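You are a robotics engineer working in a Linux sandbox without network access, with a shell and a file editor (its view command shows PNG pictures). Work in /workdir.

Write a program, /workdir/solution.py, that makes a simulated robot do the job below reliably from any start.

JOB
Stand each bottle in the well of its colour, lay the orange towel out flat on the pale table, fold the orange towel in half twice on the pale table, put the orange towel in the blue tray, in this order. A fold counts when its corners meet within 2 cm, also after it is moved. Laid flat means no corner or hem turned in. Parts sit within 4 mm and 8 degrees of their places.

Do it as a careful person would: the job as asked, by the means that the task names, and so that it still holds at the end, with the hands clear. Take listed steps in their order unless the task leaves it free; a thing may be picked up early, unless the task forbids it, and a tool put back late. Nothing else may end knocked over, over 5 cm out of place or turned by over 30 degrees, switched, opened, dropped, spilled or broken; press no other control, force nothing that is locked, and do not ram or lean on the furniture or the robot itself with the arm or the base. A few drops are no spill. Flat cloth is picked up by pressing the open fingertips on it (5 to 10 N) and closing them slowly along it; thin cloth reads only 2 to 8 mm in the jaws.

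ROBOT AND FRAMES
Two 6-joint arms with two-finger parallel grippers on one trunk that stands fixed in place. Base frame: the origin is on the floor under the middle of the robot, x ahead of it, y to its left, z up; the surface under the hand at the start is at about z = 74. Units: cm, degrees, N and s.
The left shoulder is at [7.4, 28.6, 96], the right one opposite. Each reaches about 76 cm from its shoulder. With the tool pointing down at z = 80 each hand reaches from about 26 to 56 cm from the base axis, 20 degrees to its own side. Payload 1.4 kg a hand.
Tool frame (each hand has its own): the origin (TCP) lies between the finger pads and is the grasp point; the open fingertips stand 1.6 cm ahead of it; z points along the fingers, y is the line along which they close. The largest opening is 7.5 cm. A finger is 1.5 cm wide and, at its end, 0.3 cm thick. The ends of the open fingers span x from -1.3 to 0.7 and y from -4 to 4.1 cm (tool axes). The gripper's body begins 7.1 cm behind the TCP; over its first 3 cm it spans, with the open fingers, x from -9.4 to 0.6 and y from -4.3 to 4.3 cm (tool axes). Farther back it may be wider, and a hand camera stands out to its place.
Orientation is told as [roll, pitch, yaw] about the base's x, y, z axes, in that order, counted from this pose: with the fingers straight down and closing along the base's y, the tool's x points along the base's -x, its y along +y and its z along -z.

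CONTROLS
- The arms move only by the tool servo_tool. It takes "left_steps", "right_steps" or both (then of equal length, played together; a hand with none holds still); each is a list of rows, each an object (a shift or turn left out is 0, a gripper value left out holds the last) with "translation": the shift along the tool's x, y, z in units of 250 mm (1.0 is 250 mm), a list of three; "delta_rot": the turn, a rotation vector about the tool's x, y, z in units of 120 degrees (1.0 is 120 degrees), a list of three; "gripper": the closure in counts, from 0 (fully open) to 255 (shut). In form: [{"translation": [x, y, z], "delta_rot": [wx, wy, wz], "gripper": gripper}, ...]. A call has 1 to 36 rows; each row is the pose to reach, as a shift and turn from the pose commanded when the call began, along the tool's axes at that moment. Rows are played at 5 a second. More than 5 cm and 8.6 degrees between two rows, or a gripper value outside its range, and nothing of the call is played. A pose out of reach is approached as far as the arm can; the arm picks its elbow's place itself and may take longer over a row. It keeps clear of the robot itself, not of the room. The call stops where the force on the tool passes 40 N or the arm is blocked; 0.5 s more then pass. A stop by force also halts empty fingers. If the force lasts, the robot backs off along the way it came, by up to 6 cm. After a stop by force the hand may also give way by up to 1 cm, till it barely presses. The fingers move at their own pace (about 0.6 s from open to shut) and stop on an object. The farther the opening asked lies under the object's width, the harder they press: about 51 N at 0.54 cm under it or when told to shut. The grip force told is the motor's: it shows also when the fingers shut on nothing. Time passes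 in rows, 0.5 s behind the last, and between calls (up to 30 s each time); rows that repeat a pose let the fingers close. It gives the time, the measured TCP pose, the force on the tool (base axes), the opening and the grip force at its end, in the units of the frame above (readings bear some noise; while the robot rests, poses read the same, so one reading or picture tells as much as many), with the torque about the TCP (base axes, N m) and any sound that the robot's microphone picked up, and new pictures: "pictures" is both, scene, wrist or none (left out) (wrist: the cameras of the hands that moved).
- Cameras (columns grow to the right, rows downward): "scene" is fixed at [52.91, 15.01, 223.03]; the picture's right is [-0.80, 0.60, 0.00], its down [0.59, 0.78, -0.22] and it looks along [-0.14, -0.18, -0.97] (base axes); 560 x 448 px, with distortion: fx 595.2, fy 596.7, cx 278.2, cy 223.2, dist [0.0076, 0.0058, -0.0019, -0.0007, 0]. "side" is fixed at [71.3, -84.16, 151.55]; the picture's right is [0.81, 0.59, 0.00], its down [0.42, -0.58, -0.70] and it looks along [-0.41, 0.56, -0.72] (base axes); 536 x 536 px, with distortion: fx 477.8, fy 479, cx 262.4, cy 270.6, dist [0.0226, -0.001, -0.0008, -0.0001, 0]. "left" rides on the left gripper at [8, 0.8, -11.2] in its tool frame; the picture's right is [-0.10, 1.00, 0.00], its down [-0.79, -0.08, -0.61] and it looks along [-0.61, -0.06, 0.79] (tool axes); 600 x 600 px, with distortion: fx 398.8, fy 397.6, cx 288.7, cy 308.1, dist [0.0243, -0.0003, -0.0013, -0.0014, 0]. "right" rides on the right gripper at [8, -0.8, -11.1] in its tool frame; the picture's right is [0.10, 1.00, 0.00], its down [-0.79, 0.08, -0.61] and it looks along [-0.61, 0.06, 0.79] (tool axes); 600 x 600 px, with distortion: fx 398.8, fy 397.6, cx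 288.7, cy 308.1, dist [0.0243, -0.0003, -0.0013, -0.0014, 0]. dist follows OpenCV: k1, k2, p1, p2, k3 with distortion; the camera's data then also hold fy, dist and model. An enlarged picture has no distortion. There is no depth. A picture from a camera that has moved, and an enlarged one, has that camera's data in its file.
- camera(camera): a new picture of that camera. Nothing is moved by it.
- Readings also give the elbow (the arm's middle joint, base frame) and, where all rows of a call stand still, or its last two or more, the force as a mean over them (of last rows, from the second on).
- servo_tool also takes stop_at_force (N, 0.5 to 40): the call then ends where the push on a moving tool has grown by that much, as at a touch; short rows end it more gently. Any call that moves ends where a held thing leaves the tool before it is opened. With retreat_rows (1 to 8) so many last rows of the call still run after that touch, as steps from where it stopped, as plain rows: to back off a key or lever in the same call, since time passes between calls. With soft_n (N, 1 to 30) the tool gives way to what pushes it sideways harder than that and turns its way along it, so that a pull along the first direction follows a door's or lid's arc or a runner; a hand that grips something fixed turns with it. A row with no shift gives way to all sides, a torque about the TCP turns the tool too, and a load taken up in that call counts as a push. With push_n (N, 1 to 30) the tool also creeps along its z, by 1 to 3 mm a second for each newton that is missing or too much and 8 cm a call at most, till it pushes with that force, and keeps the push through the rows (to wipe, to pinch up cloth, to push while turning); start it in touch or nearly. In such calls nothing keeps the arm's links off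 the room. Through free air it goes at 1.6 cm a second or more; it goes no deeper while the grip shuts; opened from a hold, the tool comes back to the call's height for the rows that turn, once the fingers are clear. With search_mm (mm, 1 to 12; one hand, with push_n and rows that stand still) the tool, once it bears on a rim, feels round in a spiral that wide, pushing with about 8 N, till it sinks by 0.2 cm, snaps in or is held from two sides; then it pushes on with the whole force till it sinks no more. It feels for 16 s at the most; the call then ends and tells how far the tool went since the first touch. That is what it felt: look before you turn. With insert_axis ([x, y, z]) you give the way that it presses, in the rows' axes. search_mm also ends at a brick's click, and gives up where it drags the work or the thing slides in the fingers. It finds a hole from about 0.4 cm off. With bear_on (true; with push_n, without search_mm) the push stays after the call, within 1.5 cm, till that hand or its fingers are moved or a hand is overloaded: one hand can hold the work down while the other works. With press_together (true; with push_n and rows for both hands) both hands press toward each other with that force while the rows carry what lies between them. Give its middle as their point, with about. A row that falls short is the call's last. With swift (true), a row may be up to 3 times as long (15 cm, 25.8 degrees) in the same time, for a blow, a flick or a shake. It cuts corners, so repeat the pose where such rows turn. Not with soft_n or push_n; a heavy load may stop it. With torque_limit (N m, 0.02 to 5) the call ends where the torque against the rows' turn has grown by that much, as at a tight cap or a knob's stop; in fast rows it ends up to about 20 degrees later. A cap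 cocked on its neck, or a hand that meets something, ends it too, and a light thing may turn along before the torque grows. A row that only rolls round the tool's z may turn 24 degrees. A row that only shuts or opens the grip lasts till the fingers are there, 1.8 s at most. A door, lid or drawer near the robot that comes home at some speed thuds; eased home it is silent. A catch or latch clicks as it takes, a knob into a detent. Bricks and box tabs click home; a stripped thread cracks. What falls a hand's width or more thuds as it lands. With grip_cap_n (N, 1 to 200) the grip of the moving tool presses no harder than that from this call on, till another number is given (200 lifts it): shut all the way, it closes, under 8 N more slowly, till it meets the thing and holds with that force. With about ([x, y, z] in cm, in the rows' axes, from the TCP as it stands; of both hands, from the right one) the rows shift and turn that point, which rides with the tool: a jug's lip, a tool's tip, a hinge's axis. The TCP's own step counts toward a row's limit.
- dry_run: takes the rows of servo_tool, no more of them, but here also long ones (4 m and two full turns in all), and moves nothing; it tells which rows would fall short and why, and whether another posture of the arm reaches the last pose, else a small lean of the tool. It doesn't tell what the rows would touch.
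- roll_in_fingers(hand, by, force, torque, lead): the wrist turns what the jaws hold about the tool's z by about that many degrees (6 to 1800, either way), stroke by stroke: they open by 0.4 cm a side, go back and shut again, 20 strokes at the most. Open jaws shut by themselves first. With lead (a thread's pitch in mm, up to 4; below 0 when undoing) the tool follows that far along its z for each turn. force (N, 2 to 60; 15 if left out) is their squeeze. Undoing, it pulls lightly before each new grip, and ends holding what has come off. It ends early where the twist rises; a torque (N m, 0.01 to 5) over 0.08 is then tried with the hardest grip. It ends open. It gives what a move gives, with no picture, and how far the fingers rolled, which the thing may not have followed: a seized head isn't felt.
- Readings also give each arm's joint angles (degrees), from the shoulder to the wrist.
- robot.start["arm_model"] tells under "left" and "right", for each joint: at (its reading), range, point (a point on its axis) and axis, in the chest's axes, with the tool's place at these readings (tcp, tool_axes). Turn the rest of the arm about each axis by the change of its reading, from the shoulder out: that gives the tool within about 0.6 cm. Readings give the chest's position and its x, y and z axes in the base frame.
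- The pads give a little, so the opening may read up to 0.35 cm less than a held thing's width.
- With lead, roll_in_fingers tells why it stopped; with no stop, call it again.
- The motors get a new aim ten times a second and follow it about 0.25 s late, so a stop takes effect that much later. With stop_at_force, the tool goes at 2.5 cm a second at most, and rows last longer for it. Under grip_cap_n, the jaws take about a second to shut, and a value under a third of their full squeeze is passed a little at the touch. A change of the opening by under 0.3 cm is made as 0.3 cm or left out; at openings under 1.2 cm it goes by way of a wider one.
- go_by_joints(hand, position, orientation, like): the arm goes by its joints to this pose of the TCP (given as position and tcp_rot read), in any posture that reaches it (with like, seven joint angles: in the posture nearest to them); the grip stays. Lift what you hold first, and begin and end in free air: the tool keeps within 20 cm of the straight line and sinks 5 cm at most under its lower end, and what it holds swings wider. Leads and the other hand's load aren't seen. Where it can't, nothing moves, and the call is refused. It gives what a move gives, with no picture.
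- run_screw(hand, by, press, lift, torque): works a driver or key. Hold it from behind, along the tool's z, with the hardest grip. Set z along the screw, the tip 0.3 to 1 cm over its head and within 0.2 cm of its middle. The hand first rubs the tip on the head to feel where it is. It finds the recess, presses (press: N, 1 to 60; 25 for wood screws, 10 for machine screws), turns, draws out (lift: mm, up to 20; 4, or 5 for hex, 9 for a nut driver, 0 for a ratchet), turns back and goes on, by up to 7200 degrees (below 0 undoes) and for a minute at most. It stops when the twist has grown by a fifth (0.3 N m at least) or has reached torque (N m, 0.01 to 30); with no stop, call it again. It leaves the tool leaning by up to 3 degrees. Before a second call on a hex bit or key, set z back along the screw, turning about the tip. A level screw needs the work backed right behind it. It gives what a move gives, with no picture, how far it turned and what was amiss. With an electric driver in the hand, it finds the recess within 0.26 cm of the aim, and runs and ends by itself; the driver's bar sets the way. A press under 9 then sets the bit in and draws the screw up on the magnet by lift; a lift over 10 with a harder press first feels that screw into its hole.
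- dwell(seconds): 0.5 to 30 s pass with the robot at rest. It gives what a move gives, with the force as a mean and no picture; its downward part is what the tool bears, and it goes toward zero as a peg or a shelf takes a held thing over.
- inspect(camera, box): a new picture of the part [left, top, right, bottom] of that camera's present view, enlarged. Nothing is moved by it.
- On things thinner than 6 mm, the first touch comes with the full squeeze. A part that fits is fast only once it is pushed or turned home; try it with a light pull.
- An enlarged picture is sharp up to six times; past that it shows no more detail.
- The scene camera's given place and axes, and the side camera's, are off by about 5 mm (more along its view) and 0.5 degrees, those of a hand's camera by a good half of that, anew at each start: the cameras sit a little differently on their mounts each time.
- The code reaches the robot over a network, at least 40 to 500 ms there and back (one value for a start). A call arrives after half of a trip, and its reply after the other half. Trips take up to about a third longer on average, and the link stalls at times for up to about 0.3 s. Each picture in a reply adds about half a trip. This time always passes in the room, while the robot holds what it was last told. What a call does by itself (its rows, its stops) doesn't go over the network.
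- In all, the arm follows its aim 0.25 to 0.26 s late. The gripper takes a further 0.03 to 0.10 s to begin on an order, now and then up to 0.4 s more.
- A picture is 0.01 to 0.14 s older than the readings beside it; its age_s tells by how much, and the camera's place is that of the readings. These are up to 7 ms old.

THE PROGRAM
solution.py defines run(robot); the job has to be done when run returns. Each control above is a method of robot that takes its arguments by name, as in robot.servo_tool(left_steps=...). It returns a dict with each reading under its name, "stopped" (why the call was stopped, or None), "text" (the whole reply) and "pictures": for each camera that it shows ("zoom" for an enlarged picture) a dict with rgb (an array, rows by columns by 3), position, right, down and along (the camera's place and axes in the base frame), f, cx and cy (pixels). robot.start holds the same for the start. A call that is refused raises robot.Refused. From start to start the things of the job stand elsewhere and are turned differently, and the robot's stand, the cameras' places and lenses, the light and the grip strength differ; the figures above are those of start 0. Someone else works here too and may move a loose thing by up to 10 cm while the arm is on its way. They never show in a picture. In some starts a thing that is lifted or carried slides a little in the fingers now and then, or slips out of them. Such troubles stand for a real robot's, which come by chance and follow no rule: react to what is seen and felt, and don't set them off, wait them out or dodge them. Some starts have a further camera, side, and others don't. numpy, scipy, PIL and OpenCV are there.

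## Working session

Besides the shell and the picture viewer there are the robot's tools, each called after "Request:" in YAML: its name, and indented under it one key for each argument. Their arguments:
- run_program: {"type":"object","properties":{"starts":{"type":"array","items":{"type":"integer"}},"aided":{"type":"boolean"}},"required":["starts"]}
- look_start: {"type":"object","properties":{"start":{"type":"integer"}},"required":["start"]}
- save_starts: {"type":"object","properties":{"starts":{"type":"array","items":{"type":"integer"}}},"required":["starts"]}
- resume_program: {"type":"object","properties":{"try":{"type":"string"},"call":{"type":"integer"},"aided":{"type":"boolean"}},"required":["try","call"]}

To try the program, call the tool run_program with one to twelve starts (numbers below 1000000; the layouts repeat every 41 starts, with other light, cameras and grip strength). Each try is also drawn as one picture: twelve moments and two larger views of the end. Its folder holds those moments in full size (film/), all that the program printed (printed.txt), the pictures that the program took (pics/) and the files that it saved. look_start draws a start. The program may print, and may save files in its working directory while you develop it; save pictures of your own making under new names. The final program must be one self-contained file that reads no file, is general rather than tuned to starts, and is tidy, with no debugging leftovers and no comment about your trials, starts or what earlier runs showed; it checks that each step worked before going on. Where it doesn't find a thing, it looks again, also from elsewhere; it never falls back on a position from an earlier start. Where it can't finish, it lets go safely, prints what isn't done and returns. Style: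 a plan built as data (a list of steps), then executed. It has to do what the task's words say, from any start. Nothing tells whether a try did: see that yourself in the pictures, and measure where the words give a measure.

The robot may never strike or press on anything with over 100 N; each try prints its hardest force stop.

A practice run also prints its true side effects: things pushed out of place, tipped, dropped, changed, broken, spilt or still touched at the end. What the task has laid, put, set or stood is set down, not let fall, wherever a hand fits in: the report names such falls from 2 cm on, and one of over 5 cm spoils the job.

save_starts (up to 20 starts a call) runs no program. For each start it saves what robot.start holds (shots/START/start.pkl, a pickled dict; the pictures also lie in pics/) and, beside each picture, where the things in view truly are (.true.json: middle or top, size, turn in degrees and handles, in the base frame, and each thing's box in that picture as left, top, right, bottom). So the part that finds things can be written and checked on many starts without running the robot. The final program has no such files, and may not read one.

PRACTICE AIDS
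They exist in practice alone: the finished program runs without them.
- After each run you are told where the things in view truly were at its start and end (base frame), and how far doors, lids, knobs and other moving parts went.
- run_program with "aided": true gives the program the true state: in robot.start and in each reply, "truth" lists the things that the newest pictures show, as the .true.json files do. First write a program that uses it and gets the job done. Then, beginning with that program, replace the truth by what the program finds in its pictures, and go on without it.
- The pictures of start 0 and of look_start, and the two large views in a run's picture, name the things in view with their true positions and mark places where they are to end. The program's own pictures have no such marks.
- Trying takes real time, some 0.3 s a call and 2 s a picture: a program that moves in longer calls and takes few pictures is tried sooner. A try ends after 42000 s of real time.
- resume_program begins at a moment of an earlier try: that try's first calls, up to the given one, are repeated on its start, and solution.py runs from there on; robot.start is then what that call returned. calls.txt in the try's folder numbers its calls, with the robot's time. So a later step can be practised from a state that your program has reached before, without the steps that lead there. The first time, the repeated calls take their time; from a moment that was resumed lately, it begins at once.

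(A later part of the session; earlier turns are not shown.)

```bash
cd /workdir && cat src/t4.py src/t5.py | head -80; ls runs | tr '\n' ' '; ls dev; python3 - <<'E'
import sys;sys.path.insert(0,'dev')
from common import *
print(truth(22)['orange towel'])
print(truth(22)['blue tray'])
E
```

```text
def creep(rig,hands,widths,**k):
    ways={h:[Pose(placed(rig.arms[h].aim,[0.12*(i%2),0,0]),rig.arms[h].aim.R) for i in range(1,len(widths)+1)] for h in hands}
    return rig.move(ways,opening=widths,**k)
def trial(rig,O,V,op,spread=True):
    c=np.array(truth('orange towel')['own_corners']);poses={};D={}
    for h,(kind,inset,side) in V.items():
        i,j=(2,3) if h=='left' else (3,2)
        e=unit(at_height(c[j]-c[i],0));d=np.cross(UP,e);d*=np.sign(d[0])
        u=unit(d+e) if kind=='diag' else d
        p=at_height(c[i]+inset*u+(0 if kind=='diag' else 1.2)*e,74+np.sin(np.radians(side))*op/2)
        opts=[tip_pose(p,attitude(bearing(u)-90*s,0,s*side)) for s in (1,-1)]
        poses[h]=min(opts,key=lambda P:awkwardness(rig,h,stacked([P,shifted(P,8*UP)]),O,op).sum()+1e-3*P.R[1,0]*-HANDS[h]);D[h]=u
    dbg('TRIAL',V,op)
    rig.travel({h:route(rig,h,shifted(P,8*UP),O) for h,P in poses.items()},opening=op)
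    rig.travel({h:[shifted(P,z*UP) for z in (3,1.5,0.6)] for h,P in poses.items()},loaded=True)
    if any(v[2] for v in V.values()):
        rig.travel({h:[shifted(P,-.15*UP),shifted(P,-.15*UP+2.5*D[h])] for h,P in poses.items()},speed=4,loaded=True)
        for h in V: rig.hand_view(h)
        rig.set_jaws(V,0.,loaded=True)
    elif creep(rig,V,[op]*3+[*np.arange(op,1.2,-.45),0],push_n=6): rig.set_jaws(V,0.,push_n=6)
    rig.travel({h:[shifted(P,8*UP+4*heading(0))] for h,P in poses.items()},speed=8)
    for h in V: rig.hand_view(h)
    c=np.array(truth('orange towel')['own_corners'])
    for h in V: dbg('RESULT',h,V[h],'w',rig.arms[h].opening,'corner in tool',local(rig.arms[h].pose,c[2 if h=='left' else 3])-FINGERTIP)
    rig.travel({h:[shifted(tip_pose(at_height(placed(P,FINGERTIP),74.6 if not V[h][2] else 75.8),P.R),0*heading(0))] for h,P in poses.items()},speed=8,loaded=True)
    if spread: creep(rig,V,[0,0,0,1.5,2.5,3.5,4.5,5.5,6.5,7.5],push_n=3)
    else: rig.set_jaws(V,2.5,loaded=True)
    rig.travel({h:[shifted(rig.arms[h].aim,-5*P.R[:,2]),shifted(P,8*UP-4*D[h]*bool(V[h][2]))] for h,P in poses.items()})
    [rig.hand_view(h) for h in V];t=truth('orange towel');dbg('AFTER',t['own_corners'][2:],t['lies_open'])
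def run(robot):
    rig=resumed_rig(robot);O=true_obstacles();yc=-14
    try:
        def path(*xz): return {h:[np.array([x,yc+12*s,z]) for x,z in xz] for h,s in HANDS.items()}
        yaws={'left':-90,'right':90}
        carry(rig,path((22,121)),yaws,O,speed=12,rest=3)
        carry(rig,path((40,112.5),(51,102),(64,90),(64,79)),yaws,O,speed=23)
        let_go(rig,HANDS,O);corners(rig,False)
    except Trouble as e: print('trouble',e)
    for V,op,sp in (({'left':('diag',0.8,0),'right':('perp',0.5,0)},3.,False),({'left':('diag',1.3,0),'right':('perp',1.3,0)},4.5,False),({'left':('diag',2.5,0),'right':('perp',2.0,0)},3.2,False)):
        try: trial(rig,O,V,op,sp)
        except Trouble as e: print('trouble',e);rig.set_jaws(HANDS,4.);raise_hands(rig,O)

GRID=Grid((20,-35),(52,5),4).points().reshape(-1,3)
def pinch_pair(rig,a,b,toward,O,inset=1.3,kinds=('diag','diag')):
    e=unit(at_height(b-a,0));d=np.cross(UP,e);d*=np.sign(d@toward)
    P=[Pinch(p+inset*unit(d+s*e),bearing(d+s*e)) if k=='diag' else Pinch(p+inset*s*e+1.5*d,bearing(e)) for p,s,k in ((a,1,kinds[0]),(b,-1,kinds[1]))]
    cost,poses=plan_pinches(rig,P,O);dbg('cost',cost,{h:(yaw_of(p.R),p.R[:,2]) for h,p in poses.items()})
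    hover(rig,poses,O);pinch_cloth(rig,poses)
    for h in poses: rig.hand_view(h)
    dbg('held',truth('orange towel')['own_corners'])
    return {h:placed(p,FINGERTIP) for h,p in poses.items()},{h:yaw_of(p.R) for h,p in poses.items()},d
def sweep_off(rig,hands,d,O):
    rig.set_jaws(hands,2.0,loaded=True)
    rig.travel({h:[tip_pose(at_height(rig.arms[h].tip+s*d,z),rig.arms[h].aim.R) for s,z in ((2.5,75.6),(4.5,75.))] for h in hands},speed=6)
    raise_hands(rig,O,hands)
def run(robot):
    rig=resumed_rig(robot);O=true_obstacles();yc=-14
    try:
        rig.move({'right':[shifted(rig.arms['right'].aim,np.array([1,-3,13]))]});raise_hands(rig,O)
        R={'left':attitude(0,-10),'right':attitude(0,-25)}
        P=lambda x,z:{h:tip_pose([x,-13+9.5*s,z],R[h]) for h,s in HANDS.items()}
        approach(rig,P(34,86),O,opening=7.5)
        rig.travel({h:[P(34,77)[h],P(34,75.3)[h]] for h in HANDS},speed=10)
        rig.move({h:[P(31,75.0)[h],P(20.5,75.0)[h]] for h in HANDS},speed=6);corners(rig)
        raise_hands(rig,O);clear_view(rig,GRID);c=corners(rig)
        base,yaws,d=pinch_pair(rig,c[1],c[0],heading(0),O)
        def path(*sh): return {h:[base[h]+s*d+z*UP for s,z in sh] for h in base}
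        carry(rig,path((0,14),(0,26),(0,35)),yaws,O,speed=14);corners(rig)
        carry(rig,path((-2,28),(-1,23)),yaws,O,speed=14);c=corners(rig)
        e=unit(at_height(c[3]-c[2],0));d=np.cross(UP,e)
        base={'left':at_height(c[2]+.9*(e-d),74),'right':at_height(c[3]-.9*(e+d),74)}
        carry(rig,path((-14,16),(-6,9),(-1,4),(0,2)),yaws,O,speed=10);corners(rig)
        let_go(rig,HANDS,O);clear_view(rig,GRID);c=corners(rig)
        a=(c[1]+c[2])/2
        base,yaws,d2=pinch_pair(rig,a,a-21.8*d,e,O,kinds=('diag','crease'))
        d=d2
        carry(rig,path((2,9),(8,14)),yaws,O,speed=10);c=corners(rig)
        far=(at_height((c[0]+c[3])/2,74)-list(base.values())[0])@d-0.9
        carry(rig,path((far-10,12),(far-4,7),(far,3)),yaws,O,speed=10);corners(rig)
003_start0 004_start0 004_start1 004_start18 004_start22 004_start27 004_start4 004_start5 004_start8 005_start5 006_start1 006_start18 006_start22 006_start27 006_start3 006_start7 007_start0 007_start1 007_start22 007_start3 007_start4 007_start5 008_start22 009_start22 010_start22 011_start22 012_start22 013_start22 014_start22 015_start22 016_start22 017_start22 018_start22 019_start22 020_start22 021_start22 022_start22 023_start22 024_start22 025_start22 026_start22 027_start0 027_start22 027_start7 028_start0 028_start15 028_start17 028_start21 028_start22 028_start23 028_start5 028_start7 029_start0 029_start17 029_start23 029_start7 030_start15 030_start17 030_start21 030_start7 031_start15 031_start17 031_start20 031_start7 a.py
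b1.py
build.py
c1.py
c2.py
c3.py
cal.pkl
col.py
common.py
dry.py
dry2.py
dry3.py
dry4.py
dry5.py
f1.py
fake.py
g.py
g2.py
g3.py
g4.py
kin.py
last.sh
lg.sh
m.py
mkres.py
s1.py
sol.py
v.py
{'name': 'orange towel', 'centre': [42.7, -13.0, 76.3], 'corners': [[34.4, -2.7, 75.8], [33.2, -24.0, 74.3], [49.8, -18.8, 75.6], [49.1, -1.0, 75.5]], 'top_z': 80.8, 'own_corners': [[52.0, -13.4, 74.3], [46.7, -2.8, 74.3], [36.7, -0.6, 77.9], [33.2, -24.0, 74.3]], 'lies_open': 0.27, 'box': [-6, 224, 241, 371]}
{'name': 'blue tray', 'centre': [44.6, -51.5, 75.7], 'size': [24.0, 33.0, 3.5], 'yaw': -110.0, 'tilt': 0, 'foot_top_z': [74.0, 77.5]}
```

```bash
cd /workdir && python3 dev/build.py tb && cat > dev/h1.py <<'E'
import sys;sys.path.insert(0,'/workdir/dev')
from common import *
import os;os.chdir('/tmp')
import sol
from sol import *
from v import views
G=Grid((10,-62),(82,25),0.2)
ims=[];L=[]
for s in (1,3,7,22,27):
    V=[v for v in views(f'006_start{s}') if v.name=='scene' and v.n>=26]
    print(s,[v.n for v in V])
    for v in (V+V[-1:]*4)[:4]:
        im=v.from_above(v.rgb,G,74.5).copy()
        t=v.truth.get('orange towel')
        for k,c in enumerate(t['own_corners']):
            p=tuple(np.round(G.pixel(np.array(c))).astype(int));cv2.circle(im,p,3,(0,0,255),1)
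        ims.append(im[::-1,::-1]);L.append(f'{s} {v.n}')
montage(ims,4,'/workdir/viz/a.jpg',L,400)
E
python3 dev/h1.py; cat src/t2.py
```

```text
1673 lines
1 [26, 32, 35, 43, 47, 52, 60, 65, 70]
3 [26, 32, 35, 43, 47, 52, 60, 65, 70]
7 [26, 32, 35, 43, 47, 52]
22 [26, 32, 35, 43, 47, 52, 60, 65, 70]
27 [26, 32, 35, 43, 47, 52, 60, 65, 70]
def run(robot):
    rig=Rig(robot)
    for a in rig.arms.values(): a.errors=np.zeros(16)
    rng=np.random.default_rng(int(abs(robot.start['left_position'][0])*1000))
    rig.travel({hand: [Pose(np.clip(arm.aim.p, [0, -30, 96], [60, 30, 130]), arm.aim.R)] for hand, arm in rig.arms.items()})
    out=[]
    def dry(ways,kind):
        steps={h+'_steps':rig.steps(h,[Pose(p,R) for p,R in zip(*w)]) for h,w in ways.items()}
        try: text=rig.call('dry_run',**steps)['text']
        except Trouble as e: text='REFUSED '+str(e)
        out.append((kind,{h:tuple(w) for h,w in ways.items()},{h:tuple(a.read) for h,a in rig.arms.items()},text))
    def way(h,lo,hi):
        while True:
            p=tip_pose(rng.uniform(lo,hi),attitude(rng.uniform(-180,180),abs(rng.normal(0,30)),rng.uniform(-180,180)))
            if rig.arms[h].slack(p)>4: break
        return forward(h,np.linspace(inverse(h,rig.arms[h].told),inverse(h,p),37)[1:])
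    def to(ql,qr):
        rig.travel({h:[forward(h,q) for q in np.linspace(inverse(h,rig.arms[h].aim),Q,4)[1:]] for h,Q in (('left',ql),('right',qr))})
    to((-20,10,100,60,0,0),(-35,10,100,60,0,0))
    for k in range(30): dry({'left':way('left',[8,-15,75],[30,40,rng.choice([85,110])])},'body')
    to((-5,10,100,60,0,0),(10,10,100,60,0,0))
    for k in range(30): dry({'right':way('right',[8,-60,75],[30,10,rng.choice([85,110])])},'body')
    to((-15,10,100,60,0,0),(15,10,100,60,0,0))
    for k in range(40):
        c=rng.uniform([28,-25,78],[48,10,105])
        dry({'left':way('left',c-4,c+4),'right':way('right',c-4,c+4)},'both')
    pickle.dump(out,open('dry.pkl','wb'))
```

View /workdir/viz/a.jpg

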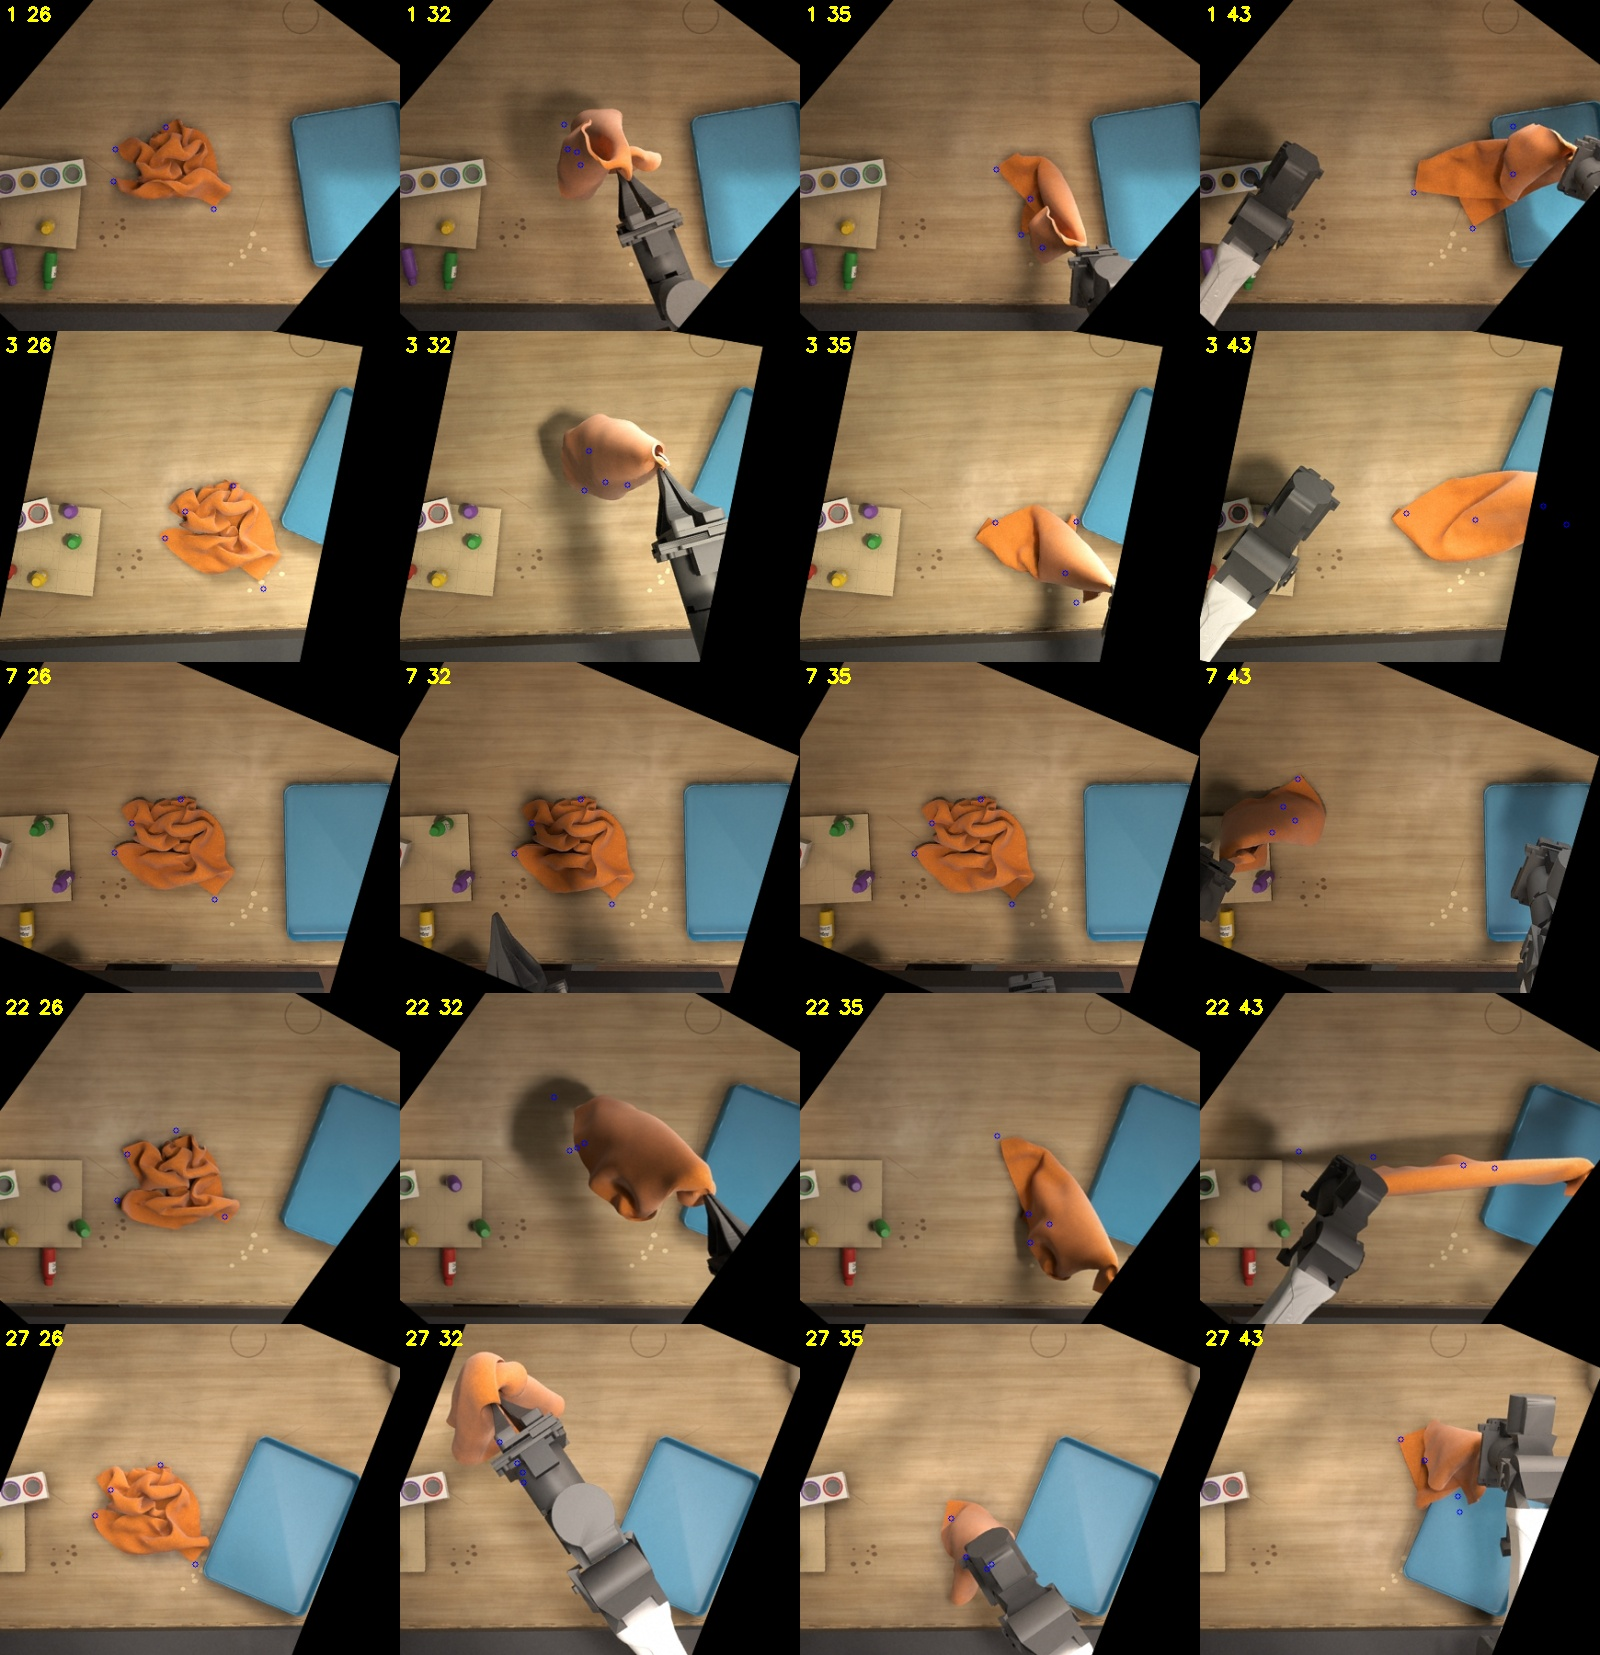

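```bash
cd /workdir && cat src/t3.py | cut -c1-260; grep -h "stop_at_force" runs/006_start*/log.txt | cut -c1-230 | head -24
```

```text
AREA=np.array([[18,-42,74],[72,-42,74],[72,15,74],[18,15,74.]])
def corners(rig,side=True):
    rig.look(AREA)
    if side: rig.call('inspect',camera='side',box=[170,60,430,320])
    t=truth('orange towel');dbg('towel',{k:v for k,v in t.items() if k not in('name','box','corners')});return np.array(t['own_corners'])
def true_obstacles():
    o=[]
    for n,t in _S['truth'].items():
        if 'foot_top_z' in t and t['tilt']<20: o.append(Box(Pose(np.array(t['centre']),turn('z',t['yaw'])),np.array(t['size'])/2,0.))
    return o
def fold(rig,held,free,L,O,get=lambda c:c):
    c=get(corners(rig,False))
    a,b=c[held[0]],c[held[1]];e=unit(at_height(b-a,0));d=np.cross(UP,e);d*=np.sign(d@(c[free[0]]-a))
    cost,poses=plan_pinches(rig,[Pinch(a+1.5*e+1.5*d,bearing(d)),Pinch(b-1.5*e+1.5*d,bearing(d))],O);dbg('cost',cost,{h:(yaw_of(p.R),p.R[:,2]) for h,p in poses.items()})
    hover(rig,poses,O)
    pinch_cloth(rig,poses)
    for h in poses: rig.hand_view(h)
    base={h:placed(p,FINGERTIP) for h,p in poses.items()};yaws={h:yaw_of(p.R) for h,p in poses.items()}
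    def path(*sh): return {h:[base[h]+s*d+z*UP for s,z in sh] for h in base}
    carry(rig,path((L*.3,L*.45),(L*.45,L*.8),(L*.4,L+2),(0,L+2)),yaws,O,speed=14,rest=3);corners(rig)
    carry(rig,path((0,L-1),(L/4,L*.75-2),(L/2,L/2-2)),yaws,O,speed=10);c=get(corners(rig))
    a,b=c[free[0]],c[free[1]];e=unit(at_height(b-a,0));d2=np.cross(UP,e);d=d2*np.sign(d2@d)
    base=dict(zip(poses,(at_height(a+1.5*e+1.5*d,74),at_height(b-1.5*e+1.5*d,74))))
    carry(rig,path((L/4,L/4+3),(1,4),(0,3)),yaws,O,speed=10);corners(rig)
    let_go(rig,tuple(poses),O);clear_view(rig,Grid((20,-35),(52,5),4).points().reshape(-1,3));corners(rig)
def run(robot):
    rig=resumed_rig(robot);O=true_obstacles();yc=-14
    try:
        def path(*xz): return {h:[np.array([x,yc+13.4*s,z]) for x,z in xz] for h,s in HANDS.items()}
        yaws={'left':-90,'right':90}
        carry(rig,path((52,123),(68,122)),yaws,O,speed=12,rest=3);corners(rig,False)
        for p in ([(68,118),(62,112.5)],[(56,107),(44,96)],[(30,83)],[(22.5,77.5)]):
            carry(rig,path(*p),yaws,O,speed=12);corners(rig);dbg({h:(yaw_of(a.aim.R),a.aim.R[:,2]) for h,a in rig.arms.items()})
        let_go(rig,HANDS,O);clear_view(rig,Grid((20,-35),(52,5),4).points().reshape(-1,3))
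        fold(rig,(1,0),(2,3),45,O)
        c=np.array(truth('orange towel')['own_corners']);d=np.cross(unit(at_height(c[1]+c[2]-c[0]-c[3],0)),UP)
        def get(c):
            a,b=(c[1]+c[2])/2,(c[0]+c[3])/2
            return np.array([a,a+21.8*d,b,b+21.8*d])
    except Trouble as e: print('trouble',e)
[28 37s]    mv r tip [ 37.81 -20.38  74.36] err [ 0.04 -0.21  1.85] 0.35 F [-0.2  0.8  2.7] w 4.0 {'stop_at_force': 6} stopped in row 6 (right hand): the force on the tool changed by as much as was asked; the commanded pose now li
[38 60s]    mv l tip [ 43.08 -19.27  75.45] err [-0.28 -0.3   2.94] 0.62 F [ 1.1 -1.8  0.7] w 3.99 {'stop_at_force': 6} stopped in row 4 (left hand): the force on the tool changed by as much as was asked; the commanded pose now li
[55 82s]    mv r tip [ 33.89 -35.35  74.2 ] err [-0.01  0.07  1.69] 0.37 F [-0.1 -0.9  3.1] w 3.95 {'stop_at_force': 6} stopped in row 6 (right hand): the force on the tool changed by as much as was asked; the commanded pose now l
[28 37s]    mv r tip [ 34.45 -22.59  74.72] err [-0.04 -0.09  2.27] 0.66 F [1.1 1.4 2.9] w 3.99 {'stop_at_force': 6} stopped in row 6 (right hand): the force on the tool changed by as much as was asked; the commanded pose now lies
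[38 64s]    mv l tip [ 48.88 -18.79  75.64] err [-0.21  0.08  3.16] 0.5 F [-3.7  3.9  0.9] w 3.99 {'stop_at_force': 6} stopped in row 3 (left hand): the force on the tool changed by as much as was asked; the commanded pose now lie
[55 95s]    mv r tip [40.76 -7.36 74.14] err [-0.32 -0.55  1.63] 0.62 F [1.2 0.  2. ] w 3.97 {'stop_at_force': 6} stopped in row 30 (right hand): the force on the tool changed by as much as was asked; the commanded pose now lies o
[28 44s]    mv r tip [ 31.05 -16.2   74.4 ] err [-0.21  0.18  1.91] 0.32 F [1.  1.  2.3] w 4.02 {'stop_at_force': 6} stopped in row 6 (right hand): the force on the tool changed by as much as was asked; the commanded pose now lies
[38 66s]    mv l tip [38.03 -9.22 74.73] err [-0.04 -0.15  2.24] 0.35 F [ 2.4 -3.4  1.8] w 3.98 {'stop_at_force': 6} stopped in row 6 (left hand): the force on the tool changed by as much as was asked; the commanded pose now lies 
[55 90s]    mv r tip [ 50.91 -25.02  75.29] err [ 0.35 -0.17  2.78] 1.17 F [2.8 0.3 2.5] w 3.98 {'stop_at_force': 6} stopped in row 5 (right hand): the force on the tool changed by as much as was asked; the commanded pose now lies
[28 35s]    mv r tip [ 27.4  -32.02  73.82] err [-0.2  -0.53  1.34] 1.03 F [-1.5  0.8  1.6] w 4.0 {'stop_at_force': 6} stopped in row 7 (right hand): the force on the tool changed by as much as was asked; the commanded pose now li
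[38 52s]    mv l tip [ 39.29 -19.36  76.01] err [ 0.18 -0.09  3.53] 0.89 F [ 1.  -2.4  2. ] w 4.0 {'stop_at_force': 6} stopped in row 4 (left hand): the force on the tool changed by as much as was asked; the commanded pose now lie
[55 74s]    mv r tip [ 39.27 -37.9   76.28] err [-0.76 -0.82  3.84] 3.04 F [ 0.8 -0.1  0.6] w 4.05 {'stop_at_force': 6} stopped in row 3 (right hand): the force on the tool changed by as much as was asked; the commanded pose now l
[28 37s]    mv r tip [ 31.61 -20.63  74.4 ] err [-0.2 -0.1  1.9] 0.68 F [0.8 1.4 2.6] w 4.0 {'stop_at_force': 6} stopped in row 6 (right hand): the force on the tool changed by as much as was asked; the commanded pose now lies on 
[38 56s]    mv l tip [45.62 -5.38 74.65] err [-0.02 -0.07  2.15] 1.08 F [-0.4  0.7  2.5] w 4.0 {'stop_at_force': 6} stopped in row 6 (left hand): the force on the tool changed by as much as was asked; the commanded pose now lies o
[55 84s]    mv r tip [36.87 -6.7  87.53] err [ -2.82 -11.41  10.71] 16.99 F [-1.6 -0.2 -0.6] w 4.0 {'stop_at_force': 6}  ['right hand out of reach, approached as far as the arm can: row 5 (row 5: the arm would meet the other arm; 
```

```bash
cd /workdir && cat > dev/h2.py <<'E'
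import sys;sys.path.insert(0,'/workdir/dev')
from common import *
import os;os.chdir('/tmp')
import sol
from sol import *
ims=[];L=[]
for s in range(30):
    st=load(s);t=truth(s)['orange towel'];v=View.of(st['pictures']['scene'])
    c=np.array(t['own_corners']);m=np.array(t['centre'])
    print(s,m[:2],'c2',c[2]-[*m[:2],74],'c3',c[3]-[*m[:2],74],'c1',c[1]-[*m[:2],74],'c0',c[0]-[*m[:2],74],round(norm(c[2]-c[3]),1),t['top_z'])
E
python3 dev/h2.py
```

```text
Traceback (most recent call last):
  File "/workdir/dev/h2.py", line 8, in <module>
    st=load(s);t=truth(s)['orange towel'];v=View.of(st['pictures']['scene'])
                 ~~~~~~~~^^^^^^^^^^^^^^^^
TypeError: 'NoneType' object is not subscriptable
```

```bash
cd /workdir && sed -i 's/^from sol import \*/from sol import *\nfrom common import truth/' dev/h2.py && python3 dev/h2.py; grep -h "stop_at_force': [^6]" runs/00[67]_start*/log.txt | cut -c1-200 | head; sed -n '/^\[39/,/^\[60/p' runs/006_start22/log.txt | cut -c1-170 | grep -v carry | head -30
```

```text
0 [ 33.4 -22.4] c2 [-0.6 13.4  0.3] c3 [-13.2  -7.8   0.5] c1 [6.1 9.2 0.3] c0 [ 9.1 -1.7  0.3] 24.7 81.7
1 [ 45.4 -12.2] c2 [-2.9 12.4  1.2] c3 [-9.  -9.4  0.3] c1 [ 4.  12.   0.3] c0 [8.9 1.  0.3] 22.7 81.4
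2 [ 39.8 -19.7] c2 [-1.2 12.7  2.5] c3 [-14.2  -7.5   0.5] c1 [4.6 8.6 0.3] c0 [ 9.4 -2.   0.3] 24.1 81.2
3 [ 38.9 -24.3] c2 [-2.1 13.3  0.3] c3 [-13.   -8.2   0.5] c1 [3.7 8.9 0.3] c0 [ 9.4 -1.4  0.3] 24.1 81.5
4 [ 48.8 -18.5] c2 [-4.7 13.1  1.5] c3 [-11.2 -10.4   0.5] c1 [1.1 9.9 0.3] c0 [9.  0.5 0.3] 24.4 81.5
5 [ 43.9 -14.3] c2 [-2.2 12.8  0.3] c3 [-11.3 -10.9   0.4] c1 [4.  8.9 0.3] c0 [ 9.5 -1.7  0.3] 25.4 82.0
6 [46.3 -8.6] c2 [-7.9 10.2  4.1] c3 [ -7.4 -12.8   0.4] c1 [0.9 9.8 0.3] c0 [9.2 0.7 0.3] 23.3 81.1
7 [ 42.6 -12.8] c2 [-2.1 12.9  2.6] c3 [-12.4  -8.9   0.5] c1 [4.2 9.1 0.3] c0 [ 9.5 -1.7  0.3] 24.2 81.1
8 [ 44.4 -10. ] c2 [-5.4 10.8  5.1] c3 [ -9.6 -10.7   0.4] c1 [ 4.4 10.3  0.3] c0 [ 9.  -0.1  0.3] 22.4 81.3
9 [ 32.2 -23.2] c2 [-5.8 12.3  3.2] c3 [-10.1  -9.8   0.3] c1 [ 2.5 10.   0.3] c0 [ 8.9 -0.5  0.3] 22.7 80.8
10 [ 37.  -18.4] c2 [-7.1 12.3  3.4] c3 [ -9.3 -10.6   0.5] c1 [ 2.5 11.   0.3] c0 [9.6 0.7 0.3] 23.2 81.5
11 [ 38.7 -17.5] c2 [-0.7  9.4  2.3] c3 [ -8.4 -10.6   0.3] c1 [ 0.4 10.4  0.3] c0 [8.5 0.8 0.3] 21.5 81.3
12 [ 43.6 -19. ] c2 [-3.1 13.3  0.7] c3 [-11.5  -7.5   0.5] c1 [ 3.3 11.3  0.3] c0 [9.3 0.3 0.3] 22.4 81.0
13 [ 43.4 -13.8] c2 [-2.8 13.5  1.6] c3 [-12.8  -9.3   0.5] c1 [4.4 9.3 0.3] c0 [ 9.7 -1.7  0.3] 24.9 82.1
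14 [ 45.4 -13.8] c2 [-5.6 13.1  3.1] c3 [-10.6 -10.4   0.4] c1 [ 2.8 10.6  0.3] c0 [ 9.  -0.2  0.3] 24.2 81.1
15 [ 39.9 -19.7] c2 [-5.5 13.7  0.3] c3 [ -8.8 -11.1   0.4] c1 [ 4.1 10.3  0.3] c0 [ 9.4 -0.3  0.3] 25.0 80.8
16 [43.4 -6.2] c2 [-2.2 13.1  0.3] c3 [-11.7  -9.3   0.4] c1 [4.5 9.4 0.3] c0 [ 9.4 -1.3  0.3] 24.3 81.6
17 [38.1 -8.9] c2 [-5.7 12.   3.9] c3 [ -9.8 -10.2   0.3] c1 [ 3.  10.3  0.3] c0 [ 9.  -0.7  0.3] 22.9 80.7
18 [ 40.  -17.4] c2 [-6.4 13.   0.3] c3 [-9.7 -9.8  0.4] c1 [ 1.9 10.6  0.3] c0 [9.5 0.9 0.3] 23.0 81.1
19 [39.2 -9.4] c2 [-1.9 13.3  2. ] c3 [-14.1  -7.2   0.5] c1 [4.5 8.4 0.3] c0 [ 9.4 -2.2  0.3] 23.9 81.4
20 [ 39.6 -14.1] c2 [-4.5 13.6  0.5] c3 [-13.1  -7.7   0.5] c1 [ 2.2 10.1  0.3] c0 [9.4 0.2 0.3] 23.0 80.9
21 [ 36.3 -16.3] c2 [-1.2 13.7  0.3] c3 [-13.5  -7.2   0.4] c1 [4.9 8.3 0.3] c0 [ 9.7 -2.4  0.3] 24.3 81.0
22 [ 42.7 -13. ] c2 [-6.  12.4  3.9] c3 [ -9.5 -11.    0.3] c1 [ 4.  10.2  0.3] c0 [ 9.3 -0.4  0.3] 23.9 80.8
23 [ 47.  -17.9] c2 [-5.3 12.4  2.6] c3 [-10.2  -9.7   0.4] c1 [3.3 9.6 0.3] c0 [ 9.3 -0.5  0.3] 22.7 81.2
24 [ 47.3 -17.3] c2 [-1.  11.3  2. ] c3 [-10.4 -10.2   0.4] c1 [ 1.2 10.6  0.3] c0 [8.8 1.  0.3] 23.5 80.9
25 [ 33.2 -14.8] c2 [-6.6 11.3  3.4] c3 [-9.8 -9.3  0.5] c1 [ 1.6 10.6  0.3] c0 [9.3 1.2 0.3] 21.0 81.1
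26 [ 36.3 -28. ] c2 [-1.4 13.2  0.3] c3 [-10.6 -11.2   0.7] c1 [4.3 8.8 0.3] c0 [ 8.8 -2.3  0.3] 26.1 81.6
27 [41.8 -8.2] c2 [-1.5 12.4  2.9] c3 [-12.1  -9.4   0.4] c1 [4.1 9.  0.3] c0 [ 9.5 -1.7  0.3] 24.4 81.1
28 [ 45.8 -17.1] c2 [-5.5 11.3  4.7] c3 [-10.2 -11.3   0.3] c1 [ 2.9 10.3  0.3] c0 [ 8.9 -0.5  0.3] 23.5 81.0
29 [41.2 -3.8] c2 [-1.7 10.5  4.4] c3 [-13.   -7.9   0.5] c1 [3.6 8.6 0.3] c0 [ 9.4 -1.6  0.3] 21.9 81.2
[39 72s]    mv l tip [ 50.85 -20.87  74.48] err [ 1.87 -2.   -1.12] 2.7 F [-3.1  3.   5.6] w 0.25 {'push_n': 5}  
[41 73s]    mv l tip [ 48.97 -18.58  84.73] err [-0.34  0.78 -1.4 ] 0.35 F [ 4.8 -5.5 -1.2] w 0.25   
[42 76s]    mv l tip [ 45.93   3.81 104.26] err [-0.06 -0.71  0.26] 2.23 F [-1.6 -0.2 -2.2] w 0.25   
[42 76s]    mv r tip [ 45.86 -43.39 103.93] err [-0.12  0.99 -0.1 ] 2.39 F [1.3 2.8 0.9] w 0.29   
[43 76s] corners [[46.2, -12.9, 81.4], [47.4, 3.4, 104.4], [44.4, -32.3, 85.3], [43.8, -39.3, 100.9]] 0.2
[45 78s]    mv l tip [45.18  4.31 99.06] err [ 0.19 -0.21  0.06] 1.31 F [ 0.5 -2.5  0.3] w 0.25   
[45 78s]    mv r tip [ 45.01 -44.42  98.92] err [ 0.03 -0.02 -0.1 ] 1.18 F [-5.4  6.5 -1.9] w 0.32   
[46 81s]    mv l tip [26.98  4.63 81.92] err [-0.01  0.12 -0.07] 2.06 F [-0.7 -2.7  0.1] w 0.25   
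[46 81s]    mv r tip [ 26.7  -44.37  82.  ] err [-0.31 -0.01 -0.05] 2.1 F [-0.6  5.  -0.5] w 0.25   
[47 81s] corners [[41.9, -13.0, 74.3], [28.6, 4.2, 81.6], [36.1, -31.1, 74.3], [25.0, -40.3, 83.2]] 0.33
[49 82s]    mv r tip [ 26.73 -44.34  79.32] err [0.06 0.01 0.33] 0.23 F [-0.3  3.1  1. ] w 0.25   
[50 84s]    mv r tip [ 27.14 -45.47  79.11] err [ 0.53 -1.07  0.2 ] 3.05 F [1.2 0.9 0.1] w 4.98   
[51 85s]    mv r tip [ 27.12 -45.42  90.84] err [ 0.    0.03 -0.26] 0.12 F [-0.2 -0.6 -1.1] w 4.98   
[52 85s] corners [[43.1, -6.5, 74.3], [28.0, 5.6, 81.7], [31.7, -22.1, 74.3], [32.2, -28.7, 74.3]] 0.42
[54 88s]    mv r tip [41.05 -7.84 87.64] err [-0.19 -1.12 11.69] 1.57 F [2.8 1.5 0.2] w 3.97   ['right hand out of reach, approached as far as the arm can: row 10 (row 10
[55 95s]    mv r tip [40.76 -7.36 74.14] err [-0.32 -0.55  1.63] 0.62 F [1.2 0.  2. ] w 3.97 {'stop_at_force': 6} stopped in row 30 (right hand): the force on the tool ch
[56 103s]    mv r tip [40.7  -7.13 73.98] err [-0.03  0.24 -0.16] 0.8 F [1.6 0.6 7.2] w 0.63 {'push_n': 5}  
[58 105s]    mv l tip [26.8   5.44 93.34] err [-0.15  0.73 -0.09] 3.39 F [-0.3  0.  -1.2] w 0.25   
[58 105s]    mv r tip [40.66 -7.15 93.04] err [-0.02  0.01 -0.37] 0.62 F [-2.1 -2.2 -1.3] w 0.25   
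[59 108s]    mv l tip [ 37.61  -1.18 125.01] err [-0.38 -0.23  0.02] 0.34 F [-1.8  0.2 -2.4] w 0.25   
[59 108s]    mv r tip [ 38.37 -27.78 124.68] err [ 0.43  0.16 -0.32] 1.27 F [1.6 0.9 1.5] w 0.25   
[60 108s] corners [[39.9, -27.1, 125.6], [38.6, -1.7, 125.6], [37.8, 0.5, 81.1], [41.9, -28.3, 81.2]] 0.11
```

```bash
cd /workdir && sed -n '/def true_room/,/return/p' dev/b1.py | cut -c1-200; cat > dev/h3.py <<'E'
import sys;sys.path.insert(0,'/workdir/dev')
import os;os.chdir('/tmp')
from sol import *
from common import *
ims=[]
def outline(l,w): 
    r=rectangle(l,w);return np.vstack([np.linspace(a,b,16,endpoint=False) for a,b in zip(r,np.roll(r,-1,0))])
G=Grid((5,-100),(90,50),0.45)
for s in range(30):
    T=truth(s);B={n:Box(Pose(at_height(t['centre'],74),turn('z',t['yaw'])),np.array([*t['size'][:2],40])/2-(2 if 'tray' in n else 0),2. if 'tray' in n else 0.) for n,t in T.items() if 'foot_top_z' in t and 'bottle' not in n.split()[-1] and t['foot_top_z'][1]>74.5 and t['foot_top_z'][0]>70}
    if s<2: print({n:T[n].get('size') for n in T})
    def clear(P): return np.min([box_distance(b,P) for b in B.values()],0)
    x,y,a=combinations(np.arange(20,28),np.arange(-35,10,.5),range(-30,31,3))
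    P=np.c_[x,y,0*x+74][:,None]+(outline(45,30)+[22.5,0,0])@np.swapaxes(turn_by(a[:,None]*UP),1,2)
    c=clear(P).min(1)-9*(P[...,0].min(1)<19);k=(np.minimum(c,5)-abs(a)*.03).argmax()
    X=Grid((32,-40),(47,10),.5).points().reshape(-1,3);d=clear(X);j=d.argmax()
    print(s,'lane %.1f'%c[k],x[k],y[k],a[k],'| straight %.1f'%c[a==0].max(),'| circle %.1f'%(2*d[j]),X[j,:2])
    im=np.full(G.shape+(3,),230,np.uint8)
    for n,b in B.items(): im[box_distance(b,G.points())<0]=(90,160,220) if 'tray' in n else (120,120,120)
    for n,t in T.items():
        if 'corners' in t and 'orange' not in n: cv2.polylines(im,[np.round(G.pixel(np.array(t['corners']))).astype(np.int32)],True,(0,150,150),1)
    cv2.polylines(im,[np.round(G.pixel(P[k])).astype(np.int32)],True,(255,100,0),1)
    ims.append(np.pad(im[::-1,::-1],((1,1),(1,1),(0,0))))
montage(ims,5,'/workdir/viz/a.jpg',list(range(30)))
E
python3 dev/h3.py
```

```text
def true_room(s):
    T=common.truth(s);room=Room();h=T['white bottle holder']
    room.holder=Holder(frame(np.array(h['centre'])+1.4*UP,h['yaw']),dict(zip(COLOURS,WELLS)))
    b=T['small project board'];room.board=frame(at_height(b['centre'],74),b['yaw'])
    v=View.of(load(s)['pictures']['scene']);v.balance=WOOD/wood_grain(v)[2];room.wall=find_wall(v)
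    t=T.get('blue tray') or T.get('towel tray')
    if t: room.tray=frame(at_height(t.get('centre',t.get('top')),74),t['yaw']+90)
    for c in COLOURS:
        t=T.get(c+' treatment bottle')
        if not t: continue
        if t['centre'][2]>77: room.bottles[c]=frame(at_height(t['centre'],74.9),0)
        else:
            d=t['yaw']+90
            if heading(d)@(np.array(t['centre'])-b['centre'])<0: d+=180
            room.bottles[c]=lying_pose(at_height(t['centre'],74),d)
    return room
{'white bottle holder': [24.4, 5.6, 2.8], 'green treatment bottle': [2.9, 2.9, 8.0], 'blue treatment bottle': [2.9, 2.9, 8.0], 'yellow treatment bottle': [2.9, 2.9, 8.0], 'purple treatment bottle': [2.9, 2.9, 8.0], 'red treatment bottle': [2.9, 2.9, 8.0], 'orange towel': None, 'pale table': [156.5, 78.4], 'towel tray': [23.4, 32.4], 'small project board': [26.0, 19.0, 0.9], 'blue tray': [24.0, 33.0, 3.5]}
0 lane 4.3 20.0 -11.0 3.0 | straight 3.9 | circle 40.2 [ 32.5 -11. ]
{'white bottle holder': [24.4, 5.6, 2.8], 'green treatment bottle': [2.9, 2.9, 8.0], 'blue treatment bottle': [2.9, 2.9, 8.0], 'yellow treatment bottle': [2.9, 2.9, 8.0], 'purple treatment bottle': [2.9, 2.9, 8.0], 'red treatment bottle': [2.9, 2.9, 8.0], 'orange towel': None, 'pale table': [156.5, 78.4], 'towel tray': [23.4, 32.4], 'small project board': [26.0, 19.0, 0.9]}
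1 lane 26.3 20.0 -35.0 0.0 | straight 26.3 | circle 94.5 [ 32. -40.]
2 lane 4.9 27.0 -13.0 -6.0 | straight 4.0 | circle 42.4 [ 46.5 -16.5]
3 lane 4.3 24.0 -17.0 -3.0 | straight 4.2 | circle 40.3 [ 32. -18.]
4 lane 28.7 20.0 -35.0 0.0 | straight 28.7 | circle 98.4 [ 46.5 -40. ]
5 lane 1.9 20.0 -13.5 3.0 | straight 1.8 | circle 39.0 [ 32. -11.]
6 lane 3.2 22.0 -4.0 -6.0 | straight 2.7 | circle 39.8 [32.  -3.5]
7 lane 5.4 20.0 -16.0 0.0 | straight 7.9 | circle 46.9 [ 46. -13.]
8 lane -0.4 27.0 -14.0 6.0 | straight -0.8 | circle 34.3 [ 32. -13.]
9 lane 5.3 20.0 -20.5 0.0 | straight 6.9 | circle 47.8 [ 32.5 -20.5]
10 lane 5.2 20.0 -19.0 0.0 | straight 10.2 | circle 54.4 [ 32. -16.]
11 lane 25.6 20.0 -35.0 0.0 | straight 25.6 | circle 93.0 [ 46.5 -40. ]
12 lane 2.0 21.0 -10.0 -3.0 | straight 1.5 | circle 38.9 [ 46.5 -13.5]
13 lane 4.8 25.0 -12.0 -3.0 | straight 4.4 | circle 40.9 [ 42. -13.]
14 lane 1.9 27.0 -10.0 -3.0 | straight 1.7 | circle 36.0 [ 46.5 -10.5]
15 lane 5.1 20.0 -15.5 0.0 | straight 7.6 | circle 46.5 [ 43.5 -12.5]
16 lane 34.3 20.0 -35.0 0.0 | straight 34.3 | circle 111.2 [ 32. -40.]
17 lane 35.8 20.0 -35.0 0.0 | straight 35.8 | circle 112.8 [ 32. -40.]
18 lane 5.2 20.0 -19.5 0.0 | straight 7.0 | circle 47.5 [ 46.5 -18.5]
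19 lane 5.1 20.0 -6.0 0.0 | straight 7.6 | circle 50.1 [46.5 -4. ]
20 lane 2.0 22.0 -13.5 0.0 | straight 2.0 | circle 35.0 [ 32. -13.]
21 lane 5.0 20.0 -9.0 0.0 | straight 5.5 | circle 43.7 [ 32. -10.]
22 lane 5.2 20.0 -15.0 0.0 | straight 6.2 | circle 45.2 [ 45.5 -15. ]
23 lane 5.2 20.0 -21.0 0.0 | straight 5.2 | circle 45.6 [ 46.5 -23.5]
24 lane 2.3 22.0 -16.5 0.0 | straight 2.3 | circle 40.2 [ 32.  -14.5]
25 lane 5.4 20.0 -9.5 0.0 | straight 6.3 | circle 46.6 [ 46.5 -10. ]
26 lane 3.8 27.0 -12.5 3.0 | straight 3.7 | circle 44.4 [ 46.5 -14.5]
27 lane 3.1 27.0 -0.5 -15.0 | straight 1.6 | circle 39.3 [46.5 -6. ]
28 lane 5.1 20.0 -9.0 0.0 | straight 5.7 | circle 43.4 [32. -9.]
29 lane 1.6 27.0 -11.0 6.0 | straight 1.1 | circle 34.7 [32.  -9.5]
```

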